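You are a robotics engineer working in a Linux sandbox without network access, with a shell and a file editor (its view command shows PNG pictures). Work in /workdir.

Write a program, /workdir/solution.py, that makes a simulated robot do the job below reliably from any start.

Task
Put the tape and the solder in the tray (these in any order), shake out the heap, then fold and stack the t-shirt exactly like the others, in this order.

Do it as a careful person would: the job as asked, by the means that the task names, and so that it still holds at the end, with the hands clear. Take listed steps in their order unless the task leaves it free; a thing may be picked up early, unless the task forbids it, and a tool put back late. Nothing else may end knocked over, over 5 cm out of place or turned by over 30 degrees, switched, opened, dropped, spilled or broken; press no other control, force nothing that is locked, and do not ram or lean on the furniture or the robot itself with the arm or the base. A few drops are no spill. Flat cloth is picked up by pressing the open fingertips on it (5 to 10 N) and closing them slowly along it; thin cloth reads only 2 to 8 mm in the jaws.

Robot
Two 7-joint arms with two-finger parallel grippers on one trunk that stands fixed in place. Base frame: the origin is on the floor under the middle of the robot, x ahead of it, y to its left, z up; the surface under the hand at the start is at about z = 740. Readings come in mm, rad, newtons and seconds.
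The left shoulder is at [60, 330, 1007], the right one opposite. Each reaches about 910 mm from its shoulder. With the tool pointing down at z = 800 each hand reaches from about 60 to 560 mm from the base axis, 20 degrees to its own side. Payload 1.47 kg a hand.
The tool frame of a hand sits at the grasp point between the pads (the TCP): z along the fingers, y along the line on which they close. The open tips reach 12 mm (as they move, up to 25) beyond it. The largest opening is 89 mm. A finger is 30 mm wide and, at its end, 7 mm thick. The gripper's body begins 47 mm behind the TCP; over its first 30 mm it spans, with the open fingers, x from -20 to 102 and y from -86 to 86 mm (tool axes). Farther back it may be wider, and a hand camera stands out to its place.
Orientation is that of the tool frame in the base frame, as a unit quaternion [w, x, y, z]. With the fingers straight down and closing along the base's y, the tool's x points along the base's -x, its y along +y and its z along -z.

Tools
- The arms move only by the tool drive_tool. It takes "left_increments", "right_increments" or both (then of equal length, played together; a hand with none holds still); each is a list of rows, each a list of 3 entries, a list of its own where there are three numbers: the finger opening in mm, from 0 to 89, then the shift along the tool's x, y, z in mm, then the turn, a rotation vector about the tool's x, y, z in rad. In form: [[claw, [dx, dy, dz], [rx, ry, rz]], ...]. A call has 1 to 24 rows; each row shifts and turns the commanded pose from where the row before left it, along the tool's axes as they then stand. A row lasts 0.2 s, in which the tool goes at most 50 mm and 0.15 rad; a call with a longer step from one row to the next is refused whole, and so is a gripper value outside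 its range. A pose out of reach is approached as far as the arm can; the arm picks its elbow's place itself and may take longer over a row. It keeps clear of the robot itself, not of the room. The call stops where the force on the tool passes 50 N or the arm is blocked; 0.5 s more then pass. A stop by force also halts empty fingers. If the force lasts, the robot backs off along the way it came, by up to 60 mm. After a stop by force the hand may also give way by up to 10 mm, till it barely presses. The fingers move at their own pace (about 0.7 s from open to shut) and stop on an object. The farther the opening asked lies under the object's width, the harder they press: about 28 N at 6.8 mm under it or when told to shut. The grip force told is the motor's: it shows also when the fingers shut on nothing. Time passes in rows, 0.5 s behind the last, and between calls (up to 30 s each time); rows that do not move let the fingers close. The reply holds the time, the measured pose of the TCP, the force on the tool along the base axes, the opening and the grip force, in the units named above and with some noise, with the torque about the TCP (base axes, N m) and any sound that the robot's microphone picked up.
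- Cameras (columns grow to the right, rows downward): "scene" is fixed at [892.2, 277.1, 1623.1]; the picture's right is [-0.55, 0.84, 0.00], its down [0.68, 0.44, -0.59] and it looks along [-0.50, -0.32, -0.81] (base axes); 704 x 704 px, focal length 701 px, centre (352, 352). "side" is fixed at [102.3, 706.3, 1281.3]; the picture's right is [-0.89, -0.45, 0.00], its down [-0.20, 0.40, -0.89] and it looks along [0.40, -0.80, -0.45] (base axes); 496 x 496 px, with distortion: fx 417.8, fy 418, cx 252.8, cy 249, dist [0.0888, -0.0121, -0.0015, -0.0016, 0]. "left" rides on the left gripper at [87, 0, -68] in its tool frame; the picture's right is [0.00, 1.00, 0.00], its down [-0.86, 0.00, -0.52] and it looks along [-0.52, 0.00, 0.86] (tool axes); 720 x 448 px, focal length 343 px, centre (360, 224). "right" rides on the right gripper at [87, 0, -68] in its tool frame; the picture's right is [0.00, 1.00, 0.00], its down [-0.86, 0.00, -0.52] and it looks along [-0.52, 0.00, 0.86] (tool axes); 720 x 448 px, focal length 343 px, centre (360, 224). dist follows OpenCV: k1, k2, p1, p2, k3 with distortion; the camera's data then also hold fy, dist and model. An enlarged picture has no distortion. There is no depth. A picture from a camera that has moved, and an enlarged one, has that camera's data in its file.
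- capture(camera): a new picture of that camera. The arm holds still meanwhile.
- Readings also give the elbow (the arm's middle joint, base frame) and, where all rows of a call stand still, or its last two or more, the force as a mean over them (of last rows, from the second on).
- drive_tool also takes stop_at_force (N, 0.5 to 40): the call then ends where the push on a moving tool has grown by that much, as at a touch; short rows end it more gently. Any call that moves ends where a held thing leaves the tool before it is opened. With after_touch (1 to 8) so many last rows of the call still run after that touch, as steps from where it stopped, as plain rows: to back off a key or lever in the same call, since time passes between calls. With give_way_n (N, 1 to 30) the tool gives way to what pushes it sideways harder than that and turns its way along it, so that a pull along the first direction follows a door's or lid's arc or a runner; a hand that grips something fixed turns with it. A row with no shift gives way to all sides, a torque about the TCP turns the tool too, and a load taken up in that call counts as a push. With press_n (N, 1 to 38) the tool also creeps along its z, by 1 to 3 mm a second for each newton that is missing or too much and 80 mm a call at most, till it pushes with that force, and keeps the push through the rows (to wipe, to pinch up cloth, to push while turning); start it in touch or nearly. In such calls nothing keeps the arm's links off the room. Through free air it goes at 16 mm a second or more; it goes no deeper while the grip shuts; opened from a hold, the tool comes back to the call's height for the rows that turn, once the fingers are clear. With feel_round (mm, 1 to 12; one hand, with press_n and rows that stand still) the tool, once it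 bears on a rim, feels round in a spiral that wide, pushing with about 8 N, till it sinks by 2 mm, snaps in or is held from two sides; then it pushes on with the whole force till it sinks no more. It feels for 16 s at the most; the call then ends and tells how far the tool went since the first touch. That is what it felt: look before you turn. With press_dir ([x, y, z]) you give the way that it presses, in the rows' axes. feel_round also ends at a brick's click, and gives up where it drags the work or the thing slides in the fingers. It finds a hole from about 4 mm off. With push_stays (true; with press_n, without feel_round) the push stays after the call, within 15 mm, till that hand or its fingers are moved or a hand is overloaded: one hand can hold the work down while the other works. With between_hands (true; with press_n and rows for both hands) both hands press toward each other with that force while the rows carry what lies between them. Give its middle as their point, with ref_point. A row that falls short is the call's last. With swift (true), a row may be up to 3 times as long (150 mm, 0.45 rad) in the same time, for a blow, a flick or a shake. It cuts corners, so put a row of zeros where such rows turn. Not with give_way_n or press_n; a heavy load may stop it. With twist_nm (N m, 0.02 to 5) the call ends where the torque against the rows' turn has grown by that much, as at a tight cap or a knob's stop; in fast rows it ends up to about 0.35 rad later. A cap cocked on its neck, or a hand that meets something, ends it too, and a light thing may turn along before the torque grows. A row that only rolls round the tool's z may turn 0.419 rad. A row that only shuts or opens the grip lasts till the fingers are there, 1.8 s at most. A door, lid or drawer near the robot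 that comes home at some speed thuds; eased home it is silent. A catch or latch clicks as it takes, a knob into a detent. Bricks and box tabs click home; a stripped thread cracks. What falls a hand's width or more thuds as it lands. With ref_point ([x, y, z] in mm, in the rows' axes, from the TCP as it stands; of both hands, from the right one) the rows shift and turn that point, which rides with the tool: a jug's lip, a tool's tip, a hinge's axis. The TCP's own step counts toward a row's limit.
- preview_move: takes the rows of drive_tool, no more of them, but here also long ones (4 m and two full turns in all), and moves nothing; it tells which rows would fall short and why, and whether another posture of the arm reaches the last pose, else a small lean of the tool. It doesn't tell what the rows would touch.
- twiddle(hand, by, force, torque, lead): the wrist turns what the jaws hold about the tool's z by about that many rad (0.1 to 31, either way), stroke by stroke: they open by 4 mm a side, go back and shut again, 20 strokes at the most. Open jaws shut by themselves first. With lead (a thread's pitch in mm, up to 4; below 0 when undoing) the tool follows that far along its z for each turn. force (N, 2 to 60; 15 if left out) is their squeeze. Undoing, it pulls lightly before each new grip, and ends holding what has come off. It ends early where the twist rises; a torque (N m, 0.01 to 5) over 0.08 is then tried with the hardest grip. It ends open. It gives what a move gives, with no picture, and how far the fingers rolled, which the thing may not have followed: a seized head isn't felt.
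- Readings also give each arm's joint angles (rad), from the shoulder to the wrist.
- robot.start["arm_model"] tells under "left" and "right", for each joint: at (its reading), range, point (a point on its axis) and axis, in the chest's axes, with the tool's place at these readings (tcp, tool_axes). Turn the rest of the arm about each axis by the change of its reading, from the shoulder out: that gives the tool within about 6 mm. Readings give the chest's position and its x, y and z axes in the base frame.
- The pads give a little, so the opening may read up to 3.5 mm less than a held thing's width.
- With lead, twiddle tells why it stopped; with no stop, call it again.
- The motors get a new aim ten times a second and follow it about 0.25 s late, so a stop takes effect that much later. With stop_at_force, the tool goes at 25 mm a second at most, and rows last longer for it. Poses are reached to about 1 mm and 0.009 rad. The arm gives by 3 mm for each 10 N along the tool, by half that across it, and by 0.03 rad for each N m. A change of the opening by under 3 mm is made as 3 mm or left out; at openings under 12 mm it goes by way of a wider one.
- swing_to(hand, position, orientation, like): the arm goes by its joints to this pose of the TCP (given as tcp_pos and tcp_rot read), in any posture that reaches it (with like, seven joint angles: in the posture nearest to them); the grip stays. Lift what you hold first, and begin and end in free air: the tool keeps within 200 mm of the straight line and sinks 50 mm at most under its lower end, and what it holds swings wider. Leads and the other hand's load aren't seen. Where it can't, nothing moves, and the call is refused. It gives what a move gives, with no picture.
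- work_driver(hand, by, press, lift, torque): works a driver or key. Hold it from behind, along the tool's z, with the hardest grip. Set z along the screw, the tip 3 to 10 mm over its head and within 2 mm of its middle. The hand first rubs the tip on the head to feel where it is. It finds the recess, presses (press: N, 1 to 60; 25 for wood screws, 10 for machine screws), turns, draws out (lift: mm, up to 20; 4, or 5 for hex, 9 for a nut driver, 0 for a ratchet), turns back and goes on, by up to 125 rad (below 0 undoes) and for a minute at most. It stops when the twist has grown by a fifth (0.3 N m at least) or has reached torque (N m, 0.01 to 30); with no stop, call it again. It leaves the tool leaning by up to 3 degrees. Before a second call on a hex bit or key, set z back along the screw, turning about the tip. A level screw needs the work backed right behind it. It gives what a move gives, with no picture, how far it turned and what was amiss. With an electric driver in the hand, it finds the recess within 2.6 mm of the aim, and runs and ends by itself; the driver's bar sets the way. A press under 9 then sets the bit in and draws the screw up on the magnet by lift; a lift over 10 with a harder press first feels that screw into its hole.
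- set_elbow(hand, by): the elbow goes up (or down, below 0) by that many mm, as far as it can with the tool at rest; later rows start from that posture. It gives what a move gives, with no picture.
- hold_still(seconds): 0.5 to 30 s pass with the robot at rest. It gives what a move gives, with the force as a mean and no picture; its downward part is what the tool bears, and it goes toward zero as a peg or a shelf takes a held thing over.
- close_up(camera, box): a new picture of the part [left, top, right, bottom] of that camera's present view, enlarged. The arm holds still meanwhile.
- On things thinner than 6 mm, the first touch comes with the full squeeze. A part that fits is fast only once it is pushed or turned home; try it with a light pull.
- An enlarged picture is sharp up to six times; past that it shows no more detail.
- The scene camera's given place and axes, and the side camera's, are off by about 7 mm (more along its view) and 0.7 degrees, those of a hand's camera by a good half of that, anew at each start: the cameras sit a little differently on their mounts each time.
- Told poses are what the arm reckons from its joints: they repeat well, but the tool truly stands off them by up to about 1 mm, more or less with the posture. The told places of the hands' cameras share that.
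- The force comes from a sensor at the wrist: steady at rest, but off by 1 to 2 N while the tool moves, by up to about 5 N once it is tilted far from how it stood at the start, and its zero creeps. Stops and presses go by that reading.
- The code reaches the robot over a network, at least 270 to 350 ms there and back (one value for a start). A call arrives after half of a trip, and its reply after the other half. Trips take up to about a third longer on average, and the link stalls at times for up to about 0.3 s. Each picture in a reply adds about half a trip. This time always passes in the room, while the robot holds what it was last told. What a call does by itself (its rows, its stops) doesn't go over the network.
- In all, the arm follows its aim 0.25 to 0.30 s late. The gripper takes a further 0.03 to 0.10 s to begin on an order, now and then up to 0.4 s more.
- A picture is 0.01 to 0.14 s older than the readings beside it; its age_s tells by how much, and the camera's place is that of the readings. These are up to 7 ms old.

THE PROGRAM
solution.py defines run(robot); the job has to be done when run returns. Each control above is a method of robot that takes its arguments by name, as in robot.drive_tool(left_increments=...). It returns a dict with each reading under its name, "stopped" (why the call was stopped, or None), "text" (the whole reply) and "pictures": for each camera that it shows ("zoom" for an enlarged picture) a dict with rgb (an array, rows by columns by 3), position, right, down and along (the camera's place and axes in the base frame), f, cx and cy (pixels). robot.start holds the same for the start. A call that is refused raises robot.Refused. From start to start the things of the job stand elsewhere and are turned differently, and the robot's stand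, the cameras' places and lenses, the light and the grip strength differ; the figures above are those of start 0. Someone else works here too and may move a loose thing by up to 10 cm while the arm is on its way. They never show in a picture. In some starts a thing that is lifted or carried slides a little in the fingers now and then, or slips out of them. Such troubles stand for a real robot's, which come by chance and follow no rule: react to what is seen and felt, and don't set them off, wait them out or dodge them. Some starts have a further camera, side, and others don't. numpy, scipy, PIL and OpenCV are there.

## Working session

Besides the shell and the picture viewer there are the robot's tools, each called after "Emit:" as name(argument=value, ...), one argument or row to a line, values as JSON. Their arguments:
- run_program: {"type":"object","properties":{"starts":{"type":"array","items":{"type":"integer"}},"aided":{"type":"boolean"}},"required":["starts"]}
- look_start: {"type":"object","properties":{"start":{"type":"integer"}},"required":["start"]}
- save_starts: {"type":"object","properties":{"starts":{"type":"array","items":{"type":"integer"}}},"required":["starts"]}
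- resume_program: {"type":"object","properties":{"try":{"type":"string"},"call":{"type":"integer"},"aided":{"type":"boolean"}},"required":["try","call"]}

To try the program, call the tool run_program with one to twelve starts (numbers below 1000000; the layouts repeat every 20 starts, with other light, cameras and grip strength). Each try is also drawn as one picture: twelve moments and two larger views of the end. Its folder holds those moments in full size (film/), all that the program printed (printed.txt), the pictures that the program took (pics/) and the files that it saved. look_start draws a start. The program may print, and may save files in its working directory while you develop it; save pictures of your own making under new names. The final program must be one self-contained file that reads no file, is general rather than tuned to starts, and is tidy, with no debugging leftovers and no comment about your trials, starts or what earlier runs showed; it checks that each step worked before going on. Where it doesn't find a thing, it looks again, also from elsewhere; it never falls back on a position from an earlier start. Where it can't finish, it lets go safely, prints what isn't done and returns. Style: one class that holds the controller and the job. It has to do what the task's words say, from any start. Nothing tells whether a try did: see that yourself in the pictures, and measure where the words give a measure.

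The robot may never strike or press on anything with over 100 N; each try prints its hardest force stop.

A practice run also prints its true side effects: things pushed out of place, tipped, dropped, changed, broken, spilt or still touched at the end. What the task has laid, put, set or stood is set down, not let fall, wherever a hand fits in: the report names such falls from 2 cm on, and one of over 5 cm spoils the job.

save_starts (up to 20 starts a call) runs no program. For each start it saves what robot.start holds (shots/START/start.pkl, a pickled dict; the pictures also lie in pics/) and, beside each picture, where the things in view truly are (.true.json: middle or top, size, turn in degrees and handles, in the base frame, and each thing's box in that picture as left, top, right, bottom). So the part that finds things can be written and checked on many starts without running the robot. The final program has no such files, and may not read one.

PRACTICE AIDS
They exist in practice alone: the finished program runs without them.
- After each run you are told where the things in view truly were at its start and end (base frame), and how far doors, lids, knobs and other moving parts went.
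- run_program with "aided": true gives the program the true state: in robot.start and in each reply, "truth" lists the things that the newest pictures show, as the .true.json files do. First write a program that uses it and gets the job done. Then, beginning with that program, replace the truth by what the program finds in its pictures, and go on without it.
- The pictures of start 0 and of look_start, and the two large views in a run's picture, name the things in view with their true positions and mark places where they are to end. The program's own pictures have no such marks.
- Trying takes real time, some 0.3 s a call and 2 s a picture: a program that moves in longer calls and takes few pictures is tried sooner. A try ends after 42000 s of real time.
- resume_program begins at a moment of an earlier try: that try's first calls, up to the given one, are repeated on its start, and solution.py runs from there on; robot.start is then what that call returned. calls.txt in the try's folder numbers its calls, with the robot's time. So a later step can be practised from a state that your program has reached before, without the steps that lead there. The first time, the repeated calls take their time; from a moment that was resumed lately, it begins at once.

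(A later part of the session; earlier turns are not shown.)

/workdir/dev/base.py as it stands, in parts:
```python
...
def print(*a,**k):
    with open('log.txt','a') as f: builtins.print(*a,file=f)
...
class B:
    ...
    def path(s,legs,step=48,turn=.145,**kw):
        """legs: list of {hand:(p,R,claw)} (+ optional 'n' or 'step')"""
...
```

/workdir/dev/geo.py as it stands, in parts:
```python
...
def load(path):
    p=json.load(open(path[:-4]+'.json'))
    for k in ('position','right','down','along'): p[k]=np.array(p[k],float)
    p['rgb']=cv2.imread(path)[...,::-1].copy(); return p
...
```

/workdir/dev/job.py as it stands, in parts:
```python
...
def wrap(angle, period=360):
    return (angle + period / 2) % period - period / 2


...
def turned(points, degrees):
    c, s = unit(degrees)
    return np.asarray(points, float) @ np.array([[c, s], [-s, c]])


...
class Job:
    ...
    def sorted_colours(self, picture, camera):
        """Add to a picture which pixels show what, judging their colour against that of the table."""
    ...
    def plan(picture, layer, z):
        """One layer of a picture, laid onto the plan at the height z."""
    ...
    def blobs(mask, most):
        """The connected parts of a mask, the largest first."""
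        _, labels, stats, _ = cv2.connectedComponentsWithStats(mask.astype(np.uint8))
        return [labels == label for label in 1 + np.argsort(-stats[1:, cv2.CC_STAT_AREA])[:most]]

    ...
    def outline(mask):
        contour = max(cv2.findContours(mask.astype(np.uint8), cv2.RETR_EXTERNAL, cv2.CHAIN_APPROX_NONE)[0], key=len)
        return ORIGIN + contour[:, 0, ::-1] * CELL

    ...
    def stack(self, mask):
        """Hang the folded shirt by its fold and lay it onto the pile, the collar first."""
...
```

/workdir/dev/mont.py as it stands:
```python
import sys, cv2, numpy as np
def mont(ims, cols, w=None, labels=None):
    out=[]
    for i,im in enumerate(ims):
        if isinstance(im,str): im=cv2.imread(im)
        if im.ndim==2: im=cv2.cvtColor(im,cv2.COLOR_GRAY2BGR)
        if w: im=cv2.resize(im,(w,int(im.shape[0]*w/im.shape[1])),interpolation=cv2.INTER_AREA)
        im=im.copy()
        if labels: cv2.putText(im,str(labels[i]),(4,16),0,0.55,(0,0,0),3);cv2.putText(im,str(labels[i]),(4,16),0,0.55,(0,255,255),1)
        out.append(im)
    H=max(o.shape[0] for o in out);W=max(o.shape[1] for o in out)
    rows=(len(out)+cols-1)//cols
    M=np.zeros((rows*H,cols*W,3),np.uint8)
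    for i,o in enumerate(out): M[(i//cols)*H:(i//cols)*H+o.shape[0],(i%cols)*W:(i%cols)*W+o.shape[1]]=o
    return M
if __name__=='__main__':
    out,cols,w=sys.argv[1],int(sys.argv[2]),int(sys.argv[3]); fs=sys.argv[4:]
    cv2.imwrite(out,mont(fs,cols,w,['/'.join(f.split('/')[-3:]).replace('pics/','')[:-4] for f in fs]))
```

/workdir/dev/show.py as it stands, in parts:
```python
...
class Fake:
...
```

View /workdir/view/a.png

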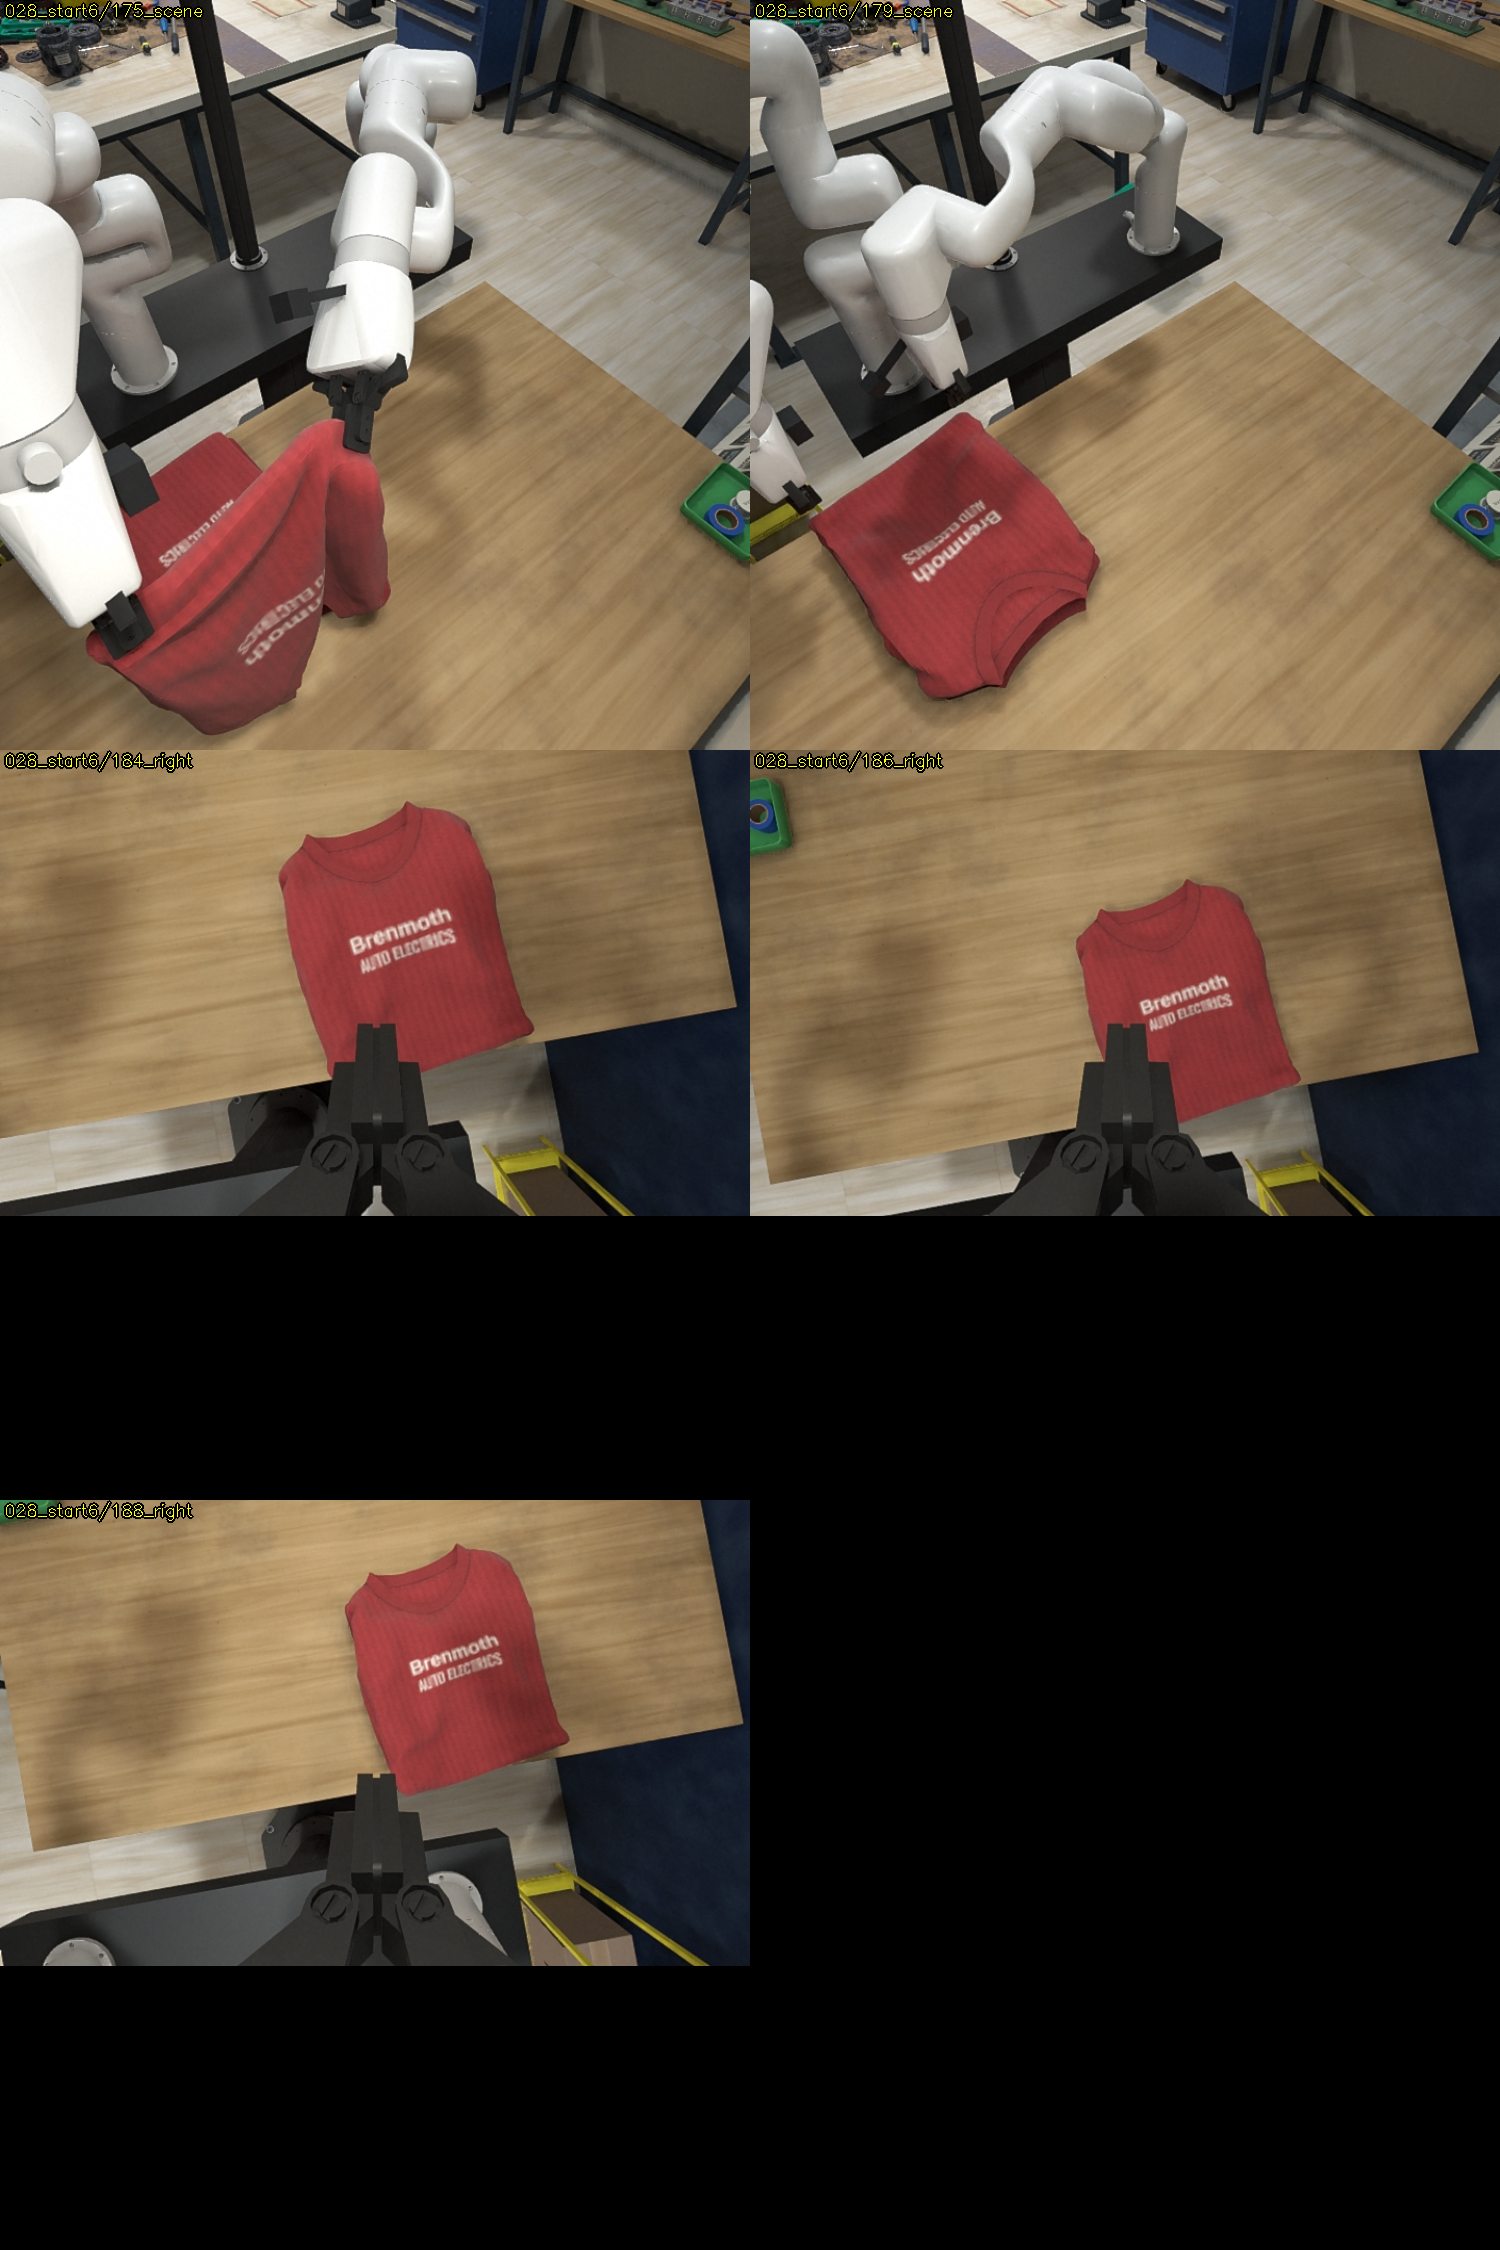

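View /workdir/runs/028_start6/film.png

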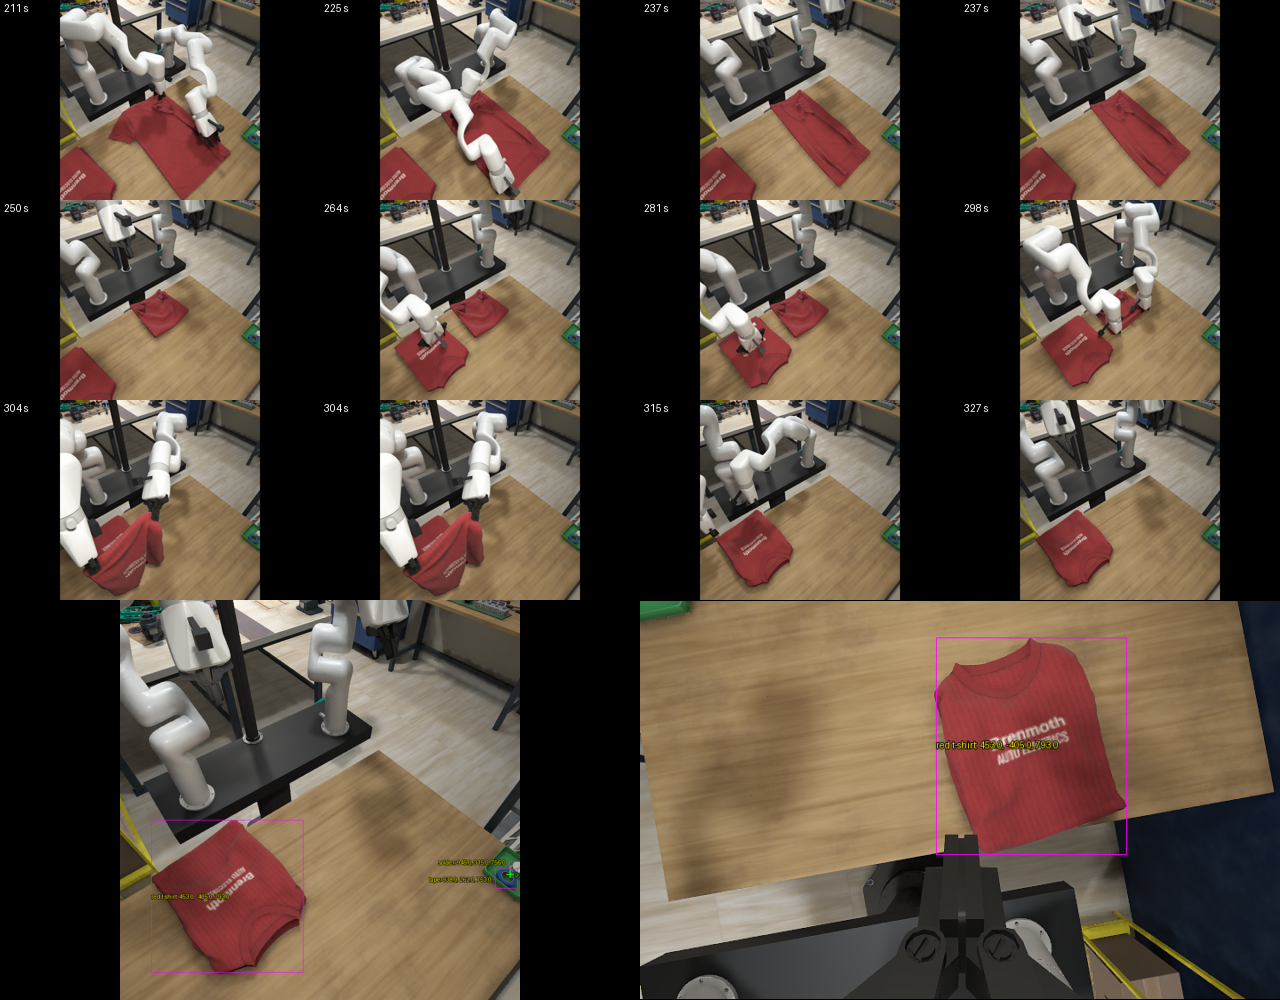

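```bash
cd /workdir; sed -n 292,325p dev/job.py; cat dev/mock.py; cat /tmp/m/t.py; cat dev/kin.py dev/arms.py
```

```text
            thing, moved = seen, norm(seen - thing)
            if moved < 15:
                break
        low = TABLE + tip_length(diameter) + 3
        self.move("right", at(thing, TABLE + height + 28), axes, diameter + 24)
        if not self.move("right", at(thing, low), step=10, stop_at_force=6):
            raise Trouble("the fingers met something")
        self.move("right", opening=diameter - 8)
        if self.width("right") < diameter - 6:
            raise Trouble("the grip is empty")
        goal = tray + unit(along) * offset + unit(along - 90) * (8 if name == "solder" else 0)
        over = low + TRAY_HEIGHT + 8
        self.go({"right": (at(thing, over), None, None)}, {"right": (at(goal, over), tool(along), None)})
        self.move("right", at(goal, low + 2), step=10, stop_at_force=3)
        if self.pos("right")[2] > low + 14:
            self.move("right", at(goal, over + 10))
            self.move("right", at(tray - unit(along) * 130, over + 10))
            self.move("right", at(self.pos("right"), low), step=10, stop_at_force=3)
        self.move("right", opening=diameter + 9)

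    def slide_tray(self, goal, goal_along):
        """Slide the tray by its left wall, until it is seen at the goal."""
        for _ in range(4):
            tray, along = self.find_tray()
            if norm(tray - goal) < 15 and abs(along - goal_along) < 10:
                return

            def hold(middle, angle, lift=0):
                point = middle + turned([63, 34], angle)
                return at(point, TABLE + 35 + lift), tool(angle - 90, 40)

            try:
                self.go({"left": hold(tray, along, 70) + (24,)}, {"left": hold(tray, along, 30) + (24,)})
                if not self.move("left", *hold(tray, along), step=10, stop_at_force=6):
"""offline stand-in: integrates rows, checks reach, renders a given plan picture"""
import sys; sys.path.insert(0,'/workdir/dev')
from devjob import *
import arms
class Mock:
    class Refused(Exception): pass
    def __init__(s,scenes=()):
        s.P={'left':np.array([440,130,1290.]),'right':np.array([440,-230,1290.])}; s.R={h:tool(0,30) for h in HANDS}; s.w={h:60 for h in HANDS}; s.clock=0
        s.q={h:arms.up(h,s.P[h],s.R[h]) for h in HANDS}; s.scenes=list(scenes); s.start=s.read(); s.worst=0
    def read(s,stop=None):
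        r={'clock':s.clock,'stopped':stop,'text':''}
        for h in HANDS:
            x,y,z,w=Rotation.from_matrix(s.R[h]).as_quat()
            r.update({h+'_tcp_pos':s.P[h].tolist(),h+'_tcp_rot':[w,x,y,z],h+'_width':max(s.w[h],5),h+'_wrist_force':[0,0,0],h+'_joint angles':s.q[h].tolist(),h+'_finger_force':0})
        return r
    def drive_tool(s,swift=False,stop_at_force=None,**a):
        n=0; Q={h:[s.q[h]] for h in HANDS}
        for h in HANDS:
            rows=a.get(h+'_increments') or []; assert len(rows)<=24
            if stop_at_force and len(a)>1: rows=rows[:len(rows)//2]
            bad=[]
            for c,d,r in rows:
                assert 0<=c<=89 and norm(d)<=(150 if swift else 50) and norm(r)<=(.45 if swift else .15)
                s.P[h]=s.P[h]+s.R[h]@d; s.R[h]=s.R[h]@Rotation.from_rotvec(r).as_matrix(); s.w[h]=c
                s.q[h],e=arms.ARM[h].ik(s.P[h],s.R[h],s.q[h]); Q[h].append(s.q[h])
                if Job.stretch(h,s.P[h],s.R[h])>640: bad.append((I(s.P[h]),I(Job.stretch(h,s.P[h],s.R[h]))))
            if bad: say('REACH',h,bad)
            n=max(n,len(rows))
        g=min((arms.gap(*(Q[h][min(k,len(Q[h])-1)] for h in HANDS)),k) for k in range(n+1)); log('      gap',g,'q6min',[round(min(q[5] for q in Q[h]),1) for h in HANDS].__repr__().replace('np.float64',''))
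        s.clock+=.85+.2*n
        return s.read('force changed' if stop_at_force and len(a)>1 else None)
    def hold_still(s,seconds): s.clock+=seconds; return s.read()
    def swing_to(s,hand,position,orientation,like):
        w,x,y,z=orientation; s.P[hand]=np.array(position); s.R[hand]=Rotation.from_quat([x,y,z,w]).as_matrix(); s.q[hand]=arms.ARM[hand].ik(s.P[hand],s.R[hand],np.array(like),200)[0]; return s.read()
    def capture(s,camera):
        R=s.R[camera]; p=dict(position=s.P[camera]+R@[87,0,-68],right=R@[0,1,0],down=R@[-.857,0,-.515],along=R@[-.515,0,.857],f=343,cx=360,cy=224)
        u,v=np.meshgrid(np.arange(720)+.5,np.arange(448)+.5); d=p['along']+p['right']*((u-360)/343)[...,None]+p['down']*((v-224)/343)[...,None]
        Q=(p['position']+d*((744-p['position'][2])/d[...,2])[...,None])[...,:2]; ij=((Q-ORIGIN)/CELL).astype(np.float32)
        im=np.zeros(PLAN.shape[:2]+(3,),np.uint8); im[PLAN[...,0]>280]=(165,135,95); im[s.scene]=(150,55,55)
        p['rgb']=cv2.remap(im,ij[...,1],ij[...,0],cv2.INTER_LINEAR); s.clock+=.4
        return {'pictures':{camera:p},'stopped':None,'text':''}
    def show(s,j,shape): s.scene=j.layers(np.array(shape,float),ORIGIN,CELL,PLAN.shape[:2])>0
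import sys; sys.path.insert(0,'/workdir/dev')
from mock import *
open('log.txt','w')
r=Mock(); j=Dev(r)
r.show(j,[555,-45,91,0,600]); m,_=j.survey(); s,q=j.fit_shape(m); s=j.frame(m,s+[5,5,1,0,0]); print(s)
j.fold_side(m,s,1); j.survey(); j.fold_side(m,s,-1)
r.scene&=abs(PLAN[...,1]+45)<141; m,_=j.survey(); j.fold_hem(m,s)
import numpy as np, pickle
from scipy.spatial.transform import Rotation as Rot
def frame(yaw=0., tilt=0., toward=0.):
    R0=np.diag([-1.,1.,-1.]); a=np.radians(toward)
    return Rot.from_rotvec(np.radians(tilt)*np.array([np.sin(a),-np.cos(a),0])).as_matrix()@Rot.from_euler('z',yaw,degrees=True).as_matrix()@R0
def rod(a,t):
    K=np.array([[0,-a[2],a[1]],[a[2],0,-a[0]],[-a[1],a[0],0]]); return np.eye(3)+np.sin(t)*K+(1-np.cos(t))*K@K
class Arm:
    def __init__(s,st,h):
        m=st['arm_model'][h]; c=np.array(st['chest position'])
        s.q0=np.array(m['at']); s.lim=np.array(m['range']); s.pt=np.array(m['point'])+c; s.ax=np.array(m['axis']); s.ax/=np.linalg.norm(s.ax,axis=1)[:,None]
        s.tcp=np.array(m['tcp'])+c; s.R=Rot.from_matrix(np.array(m['tool_axes']).T).as_matrix()
    def fk(s,q):
        R=np.eye(3); t=np.zeros(3); P=[];A=[]
        for i in range(7):
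            P.append(R@s.pt[i]+t); A.append(R@s.ax[i])
            Q=rod(s.ax[i],q[i]-s.q0[i]); t=t+R@(s.pt[i]-Q@s.pt[i]); R=R@Q
        return R@s.tcp+t,R@s.R,np.array(P),np.array(A)
    def ik(s,p,R,q=None,it=60):
        q=(s.q0 if q is None else q).copy(); mid=s.lim.mean(1); half=(s.lim[:,1]-s.lim[:,0])/2
        for k in range(it):
            x,Q,P,A=s.fk(q); e=np.r_[(p-x)/300,Rot.from_matrix(R@Q.T).as_rotvec()]
            if np.linalg.norm(e)<1e-3: break
            J=np.vstack([np.cross(A,x-P).T/300,A.T]); n=np.linalg.norm(e); e=e*min(1,.3/n)
            w=np.ones(7)
            for _ in range(3):
                Jw=J*w; dq=w*(Jw.T@np.linalg.solve(Jw@Jw.T+1e-3*np.eye(6),e))
                bad=((q+dq>s.lim[:,1]-.02)&(dq>0))|((q+dq<s.lim[:,0]+.02)&(dq<0))
                if not (bad&(w>0)).any(): break
                w[bad]=0
            q=np.clip(q+dq,s.lim[:,0]+.02,s.lim[:,1]-.02)
        x,Q,P,A=s.fk(q)
        return q,np.linalg.norm(p-x)+300*np.linalg.norm(Rot.from_matrix(R@Q.T).as_rotvec())
st=pickle.load(open('/workdir/shots/0/start.pkl','rb'))
ARM={h:Arm(st,h) for h in ('left','right')}
if __name__=='__main__':
    a=ARM['right']; print(a.fk(np.array([0.019, 0.508, -1.042, 1.211, 0.436, 1.653, -3.021]))[:2])
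    print(a.fk(np.array([2.244, -1.091, -1.098, 0.82, -1.468, 2.492, -3.056]))[0])
    for h in ARM:
        a=ARM[h]; print(h); x,Q,P,A=a.fk(np.zeros(7)); print(np.round(P),np.round(A,2),x,np.round(Q,2))
import sys; sys.path.insert(0,'/workdir/dev')
from kin import *
import job
from job import tool,Job,unit,at,HANDS
def bones(h,q):
    a=ARM[h]; x,R,P,A=a.fk(np.array(q,float))
    s=job.SHOULDER[h]; u=A[2]*np.sign(A[2]@(P[3]-s)); f=A[4]*np.sign(A[4]@(P[5]-P[3]))
    e=P[3]-A[3]*((P[3]-s)@A[3]); w=P[5]-A[5]*((P[5]-P[4])@A[5]); z=R[:,2]
    return [s,s+u*293,e,w-f*343,w,x-247*z,x-50*z,x]
def seg(a,b,c,d):
    t=np.linspace(0,1,12)[:,None]; return np.linalg.norm((a+(b-a)*t)[:,None]-(c+(d-c)*t)[None],axis=-1).min()
def gap(ql,qr):
    L,R=bones('left',ql),bones('right',qr)
    return min((round(seg(L[i],L[i+1],R[k],R[k+1])),i,k) for i in range(7) for k in range(7))
def up(h,p,R):
    b=np.radians(Job.bearing(h,p)); best=None
    for s in (1,-1):
        q,e=ARM[h].ik(np.array(p,float),R,np.array([s*b,.6,0,1.5,0,.8,0]),200)
        if e<2 and (best is None or abs(q[2])<abs(best[2])): best=q
    return best
if __name__=='__main__':
    for h in HANDS: print(ARM[h].lim.tolist()); print(np.round(bones(h,[0,.6,0,1.5,0,.8,0])).tolist())
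    print(gap([0.5,0.8,0.7,1.6,-0.5,0.1,-0.2],[0.3,0.9,-0.4,1.1,0.3,0.7,-0.1]), gap([0.0,1.3,0.6,0.7,-0.9,0.8,0.7],[3.1,-1.5,-1.9,1.8,-1.7,0.5,0.2]))
    far=lambda y,z:up('left',[845,y,z],tool(0,30))
    for tilt in (0,15,30,45):
        out=[]
        for a in (0,22,45,67,90,135,180):
            c,s=unit(a); p=[370,141+175*c,770+150*s]; q=up('right',p,tool(Job.bearing('right',p),tilt)); qf=far(141+70*c,770+60*s)
            out.append(None if q is None or qf is None else (gap(qf,q)[0],round(q[5],1)))
        print(tilt,out)
```

```bash
cd /workdir; cut -c1-200 runs/013_start4/log.txt | grep -v own_corners | tail -32; python3 - <<'E'
import json,glob
for s in range(20):
    f=sorted(glob.glob(f'shots/{s}/pics/*.true.json'))
    out={}
    for g in f:
        for t in json.load(open(g)) if isinstance(json.load(open(g)),list) else json.load(open(g)).get('things',[]):
            if 'fold' in t['name'] or 'pile' in t['name']: out[t['name']]={k:v for k,v in t.items() if k not in('name','box','box_px')}
    print(s,str(out)[:260])
E
```

```text
86 next_hold/spread_by_side 12 r1517(+48) c193.0  l[472,304,1466] w4.3 F[-1,-2,-1] q[-0.6,-0.3,0.4,1.1,0.3,1.5,-0.2] | r[469,-166,1378] w2.7 F[0,0,-1] q[0.2,-0.2,0.2,1.2,0.0,1.6,-0.0] 
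87 tauten/tauten 12 r1540(+23) c195.1 stopped in row 6 (left hand): the force on the tool changed by as much as was as l[472,326,1470] w4.3 F[-2,-4,-2] q[-0.6,-0.3,0.3,1.1,0.3,1.5,-0.2] | r[469,-189,1
   taut 524.0663698425992
88 next_hold/spread_by_side 24 r1610(+71) c201.3  l[798,328,782] w4.3 F[-1,-2,1] q[-0.2,1.1,0.4,1.1,-0.4,0.9,0.2] | r[738,-171,781] w2.7 F[0,1,1] q[0.2,1.0,0.1,1.1,-0.1,1.0,0.0] 
89 spread_by_side/let_go 3 r1637(+27) c203.9  l[787,330,869] w59.7 F[0,-1,0] q[-0.2,0.9,0.4,1.1,-0.4,1.0,0.2] | r[736,-172,869] w59.7 F[0,0,0] q[0.2,0.9,0.1,1.0,-0.1,1.2,0.0] 
90 run/survey 7 r1640(+3) c207.0  l[442,130,1289] w0.0 F[-1,-2,-1] q[-0.3,-0.6,0.5,1.8,0.3,1.2,0.0] | r[441,-228,1289] w0.0 F[0,0,0] q[0.1,-0.6,0.1,1.9,-0.1,1.2,0.3] 
91 capture {'camera': 'left'} +1
92 capture {'camera': 'right'} +1
   mask 6 area 261996 letters 320.0
   fit [549, 141, 11, 202, 207] 0.911
## 3 area 261996 letters 320.0 [549, 141, 11, 202, 207] 0.91 clock 207.0
93 run/shake_loose 4 r1645(+3) c210.5  l[420,400,1150] w59.9 F[-1,-1,-1] q[-0.4,-0.8,0.1,2.3,0.2,1.1,-0.4] 
   pinch {'right': ([782, -157], 133, [-47, 20])} (60,) {}
94 pinch/pinch 12 r1670(+25) c214.9  r[784,-159,770] w5.1 F[0,-1,3] q[0.2,1.2,0.2,0.8,-0.6,1.1,1.4] 
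95 run/shake_loose 21 r1739(+70) c220.7  r[477,-4,1580] w4.9 F[0,0,-1] q[-0.4,-0.2,0.9,1.1,0.4,0.7,-0.2] 
96 run/shake_loose 24 r1813(+73) c227.2  l[459,246,1130] w59.9 F[-1,-2,0] q[-0.2,-0.7,0.3,2.3,0.4,0.9,-0.4] | r[478,-440,940] w4.3 F[0,0,0] q[-0.8,-0.4,0.6,2.5,0.3,0.6,-0.3] 
97 run/shake_loose 1 r1824(+11) c228.2  l[480,170,1121] w59.9 F[-1,-2,0] q[-0.1,-0.6,0.4,2.3,0.4,0.8,-0.4] | r[480,-440,940] w4.3 F[0,0,0] q[-0.8,-0.3,0.6,2.5,0.3,0.6,-0.2] 
98 capture {'camera': 'left'} +6
   mask 7 area 79360 letters 0.0
   pinch {'left': ([461, 111], -75, [-74, 0])} (60,) {}
99 pinch/pinch 9 r1896(+65) c233.5  l[462,109,766] w4.9 F[1,-1,4] q[0.1,0.3,0.4,2.3,-0.3,0.5,-0.6] 
100 run/shake_loose 6 r1942(+47) c235.7  l[480,191,1228] w4.9 F[0,-1,-1] q[-0.0,0.0,0.4,1.2,-0.0,1.9,0.0] | r[480,-410,1230] w4.3 F[0,1,-1] q[-0.8,-0.0,0.6,1.3,0.0,1.9,-0.0] 
101 tauten/tauten 22 r2002(+59) c238.6 stopped in row 9 (right hand): the force on the tool changed by as much as was a l[480,232,1227] w4.9 F[0,-2,-1] q[-0.1,-0.0,0.3,1.3,0.0,1.9,-0.1] | r[480,-451,1
   taut 683.5067666087879
102 run/shake_loose 20 r2103(+101) c243.6  l[760,226,781] w4.9 F[0,-2,1] q[0.0,1.0,0.2,1.1,-0.2,0.9,0.1] | r[759,-444,780] w4.9 F[0,1,2] q[-0.4,1.0,0.5,1.1,-0.5,1.0,0.2] 
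103 shake_loose/let_go 3 r2134(+31) c245.6  l[754,227,868] w59.7 F[0,-1,-1] q[0.0,0.9,0.2,1.1,-0.2,1.1,0.1] | r[753,-443,867] w59.7 F[0,0,0] q[-0.4,0.9,0.5,1.1,-0.4,1.1,0.2] 
104 run/survey 7 r2141(+7) c248.6  l[440,131,1291] w0.0 F[-1,-2,-1] q[0.0,-0.5,0.4,1.8,0.0,1.2,0.2] | r[440,-233,1289] w0.0 F[0,0,0] q[-0.6,-0.8,0.5,1.9,0.4,1.3,-0.1] 
105 capture {'camera': 'left'} +1
106 capture {'camera': 'right'} +1
   mask 8 area 222424 letters 5788.0
   fit [649, -81, 39, 316, 136] 0.87
## 4 area 222424 letters 5788.0 [649, -81, 39, 316, 136] 0.87 clock 248.6
0 {}
1 {}
2 {}
3 {}
4 {}
5 {}
6 {}
7 {}
8 {}
9 {}
10 {}
11 {}
12 {}
13 {}
14 {}
15 {}
16 {}
17 {}
18 {}
19 {}
```

```bash
cd /workdir; python3 dev/mont.py view/a.png 2 720 start0/pics/000_right.png runs/027_start6/pics/166_right.png; python3 - <<'E'
import sys; sys.path.insert(0,'dev')
from show import *
j=Job(Fake())
for f in ['027_start6/pics/166','028_start6/pics/184','028_start6/pics/186','028_start6/pics/188']:
    p=j.sorted_colours(load(f'runs/{f}_right.png'),'right')
    for z in (776,790):
        mask=j.plan(p,'cloth',z)>.5
        for blob in j.blobs(ndimage.binary_opening(mask,iterations=3),1):
            c,s,a=cv2.minAreaRect(j.outline(blob).astype(np.float32)); print(f,z,np.round(p['position']),np.round(c),np.round(s),round(wrap(a,90),1),round(blob.sum()*4/np.prod(s),2))
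E
```

```text
027_start6/pics/166 776 [ 419. -344. 1301.] [ 483. -401.] [352. 277.] 7.5 0.83
027_start6/pics/166 790 [ 419. -344. 1301.] [ 481. -399.] [341. 270.] 7.4 0.83
028_start6/pics/184 776 [ 420. -357. 1303.] [ 481. -406.] [391. 314.] 5.4 0.79
028_start6/pics/184 790 [ 420. -357. 1303.] [ 480. -404.] [381. 305.] 5.6 0.78
028_start6/pics/186 776 [ 520. -319. 1384.] [ 478. -407.] [386. 317.] 7.9 0.72
028_start6/pics/186 790 [ 520. -319. 1384.] [ 479. -405.] [377. 309.] 8.0 0.73
028_start6/pics/188 776 [ 382. -256. 1382.] [ 480. -408.] [384. 321.] 8.7 0.84
028_start6/pics/188 790 [ 382. -256. 1382.] [ 478. -405.] [375. 313.] 8.3 0.84
```

View /workdir/view/a.png

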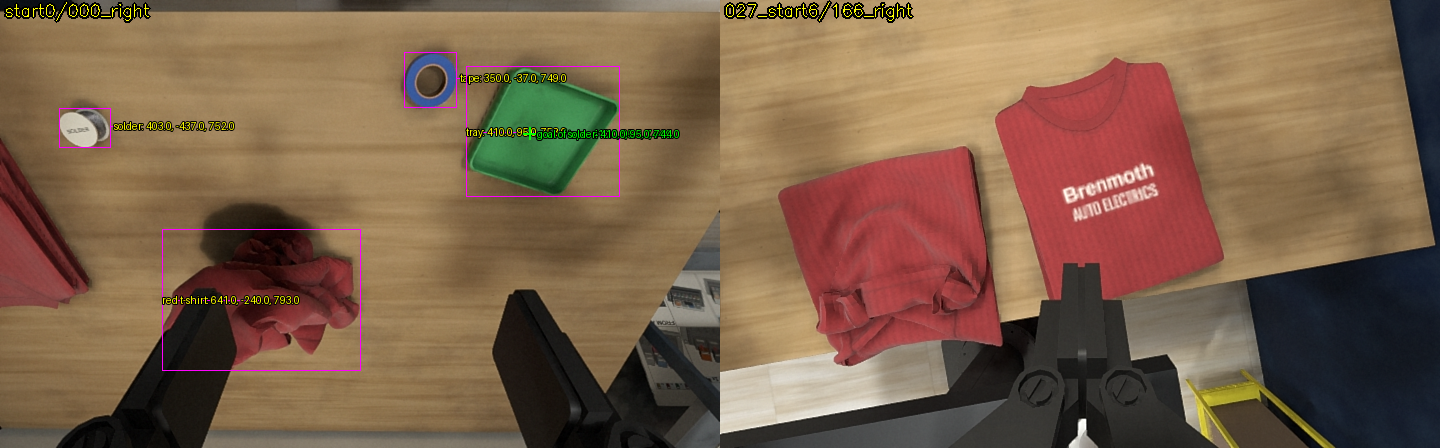

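```bash
cd /workdir; cat > dev/over.py <<'E'
"""over.py out  pile_pic shirt_pic [more pairs]: shirt picture in the pile's frame with the pile's outline"""
import sys; sys.path.insert(0,'/workdir/dev')
from show import *
def frame_view(p,c,a,z,s=0.8):
    u,v=np.meshgrid(np.arange(220,-220,-s),np.arange(250,-250,-s)); P=c+turned(np.stack([v,u],-1),a)
    ray=np.dstack([P,np.full(P.shape[:2],z)])-np.array(p['position']); d=ray@np.array(p['along'])
    mx=p['f']*(ray@np.array(p['right']))/d+p['cx']-.5; my=p['f']*(ray@np.array(p['down']))/d+p['cy']-.5
    return cv2.remap(p['rgb'],mx.astype(np.float32),my.astype(np.float32),cv2.INTER_CUBIC)[...,::-1].copy()
def pile_of(j,p,z=769):
    best=None
    for blob in j.blobs(ndimage.binary_opening(j.plan(p,'cloth',z)>.5,iterations=3),3):
        c,s,a=cv2.minAreaRect(j.outline(blob).astype(np.float32))
        if 260<min(s)<350 and 340<max(s)<440: return np.array(c),wrap(a,90),np.array([max(s),min(s)])
def overlay(f0,f1,z=785):
    j=Job(Fake()); p0,p1=(j.sorted_colours(load(f),'right') for f in (f0,f1)); c,a,sz=pile_of(j,p0)
    im=frame_view(p1,c,a,z); im=np.clip((im/255.)**1.15*330,0,255).astype(np.uint8)
    for m,col in ((0,(255,255,0)),(15,(0,255,255)),(-25,(255,128,0))):
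        h=sz/2+m; cv2.rectangle(im,(int((220-h[1])/.8),int((250-h[0])/.8)),(int((220+h[1])/.8),int((250+h[0])/.8)),col,1)
    return im,sz
if __name__=='__main__':
    ims=[];labs=[]
    for f0,f1 in zip(sys.argv[2::2],sys.argv[3::2]):
        im,sz=overlay(f0,f1); ims.append(im); labs.append(f1[5:-4]+str(np.round(sz)))
    cv2.imwrite(sys.argv[1],mont(ims,3,None,labs))
E
python3 dev/over.py view/a.png runs/027_start6/pics/166_right.png runs/028_start6/pics/184_right.png runs/027_start6/pics/166_right.png runs/028_start6/pics/188_right.png runs/027_start6/pics/166_right.png runs/027_start6/pics/166_right.png
```

```text
(no output)
```

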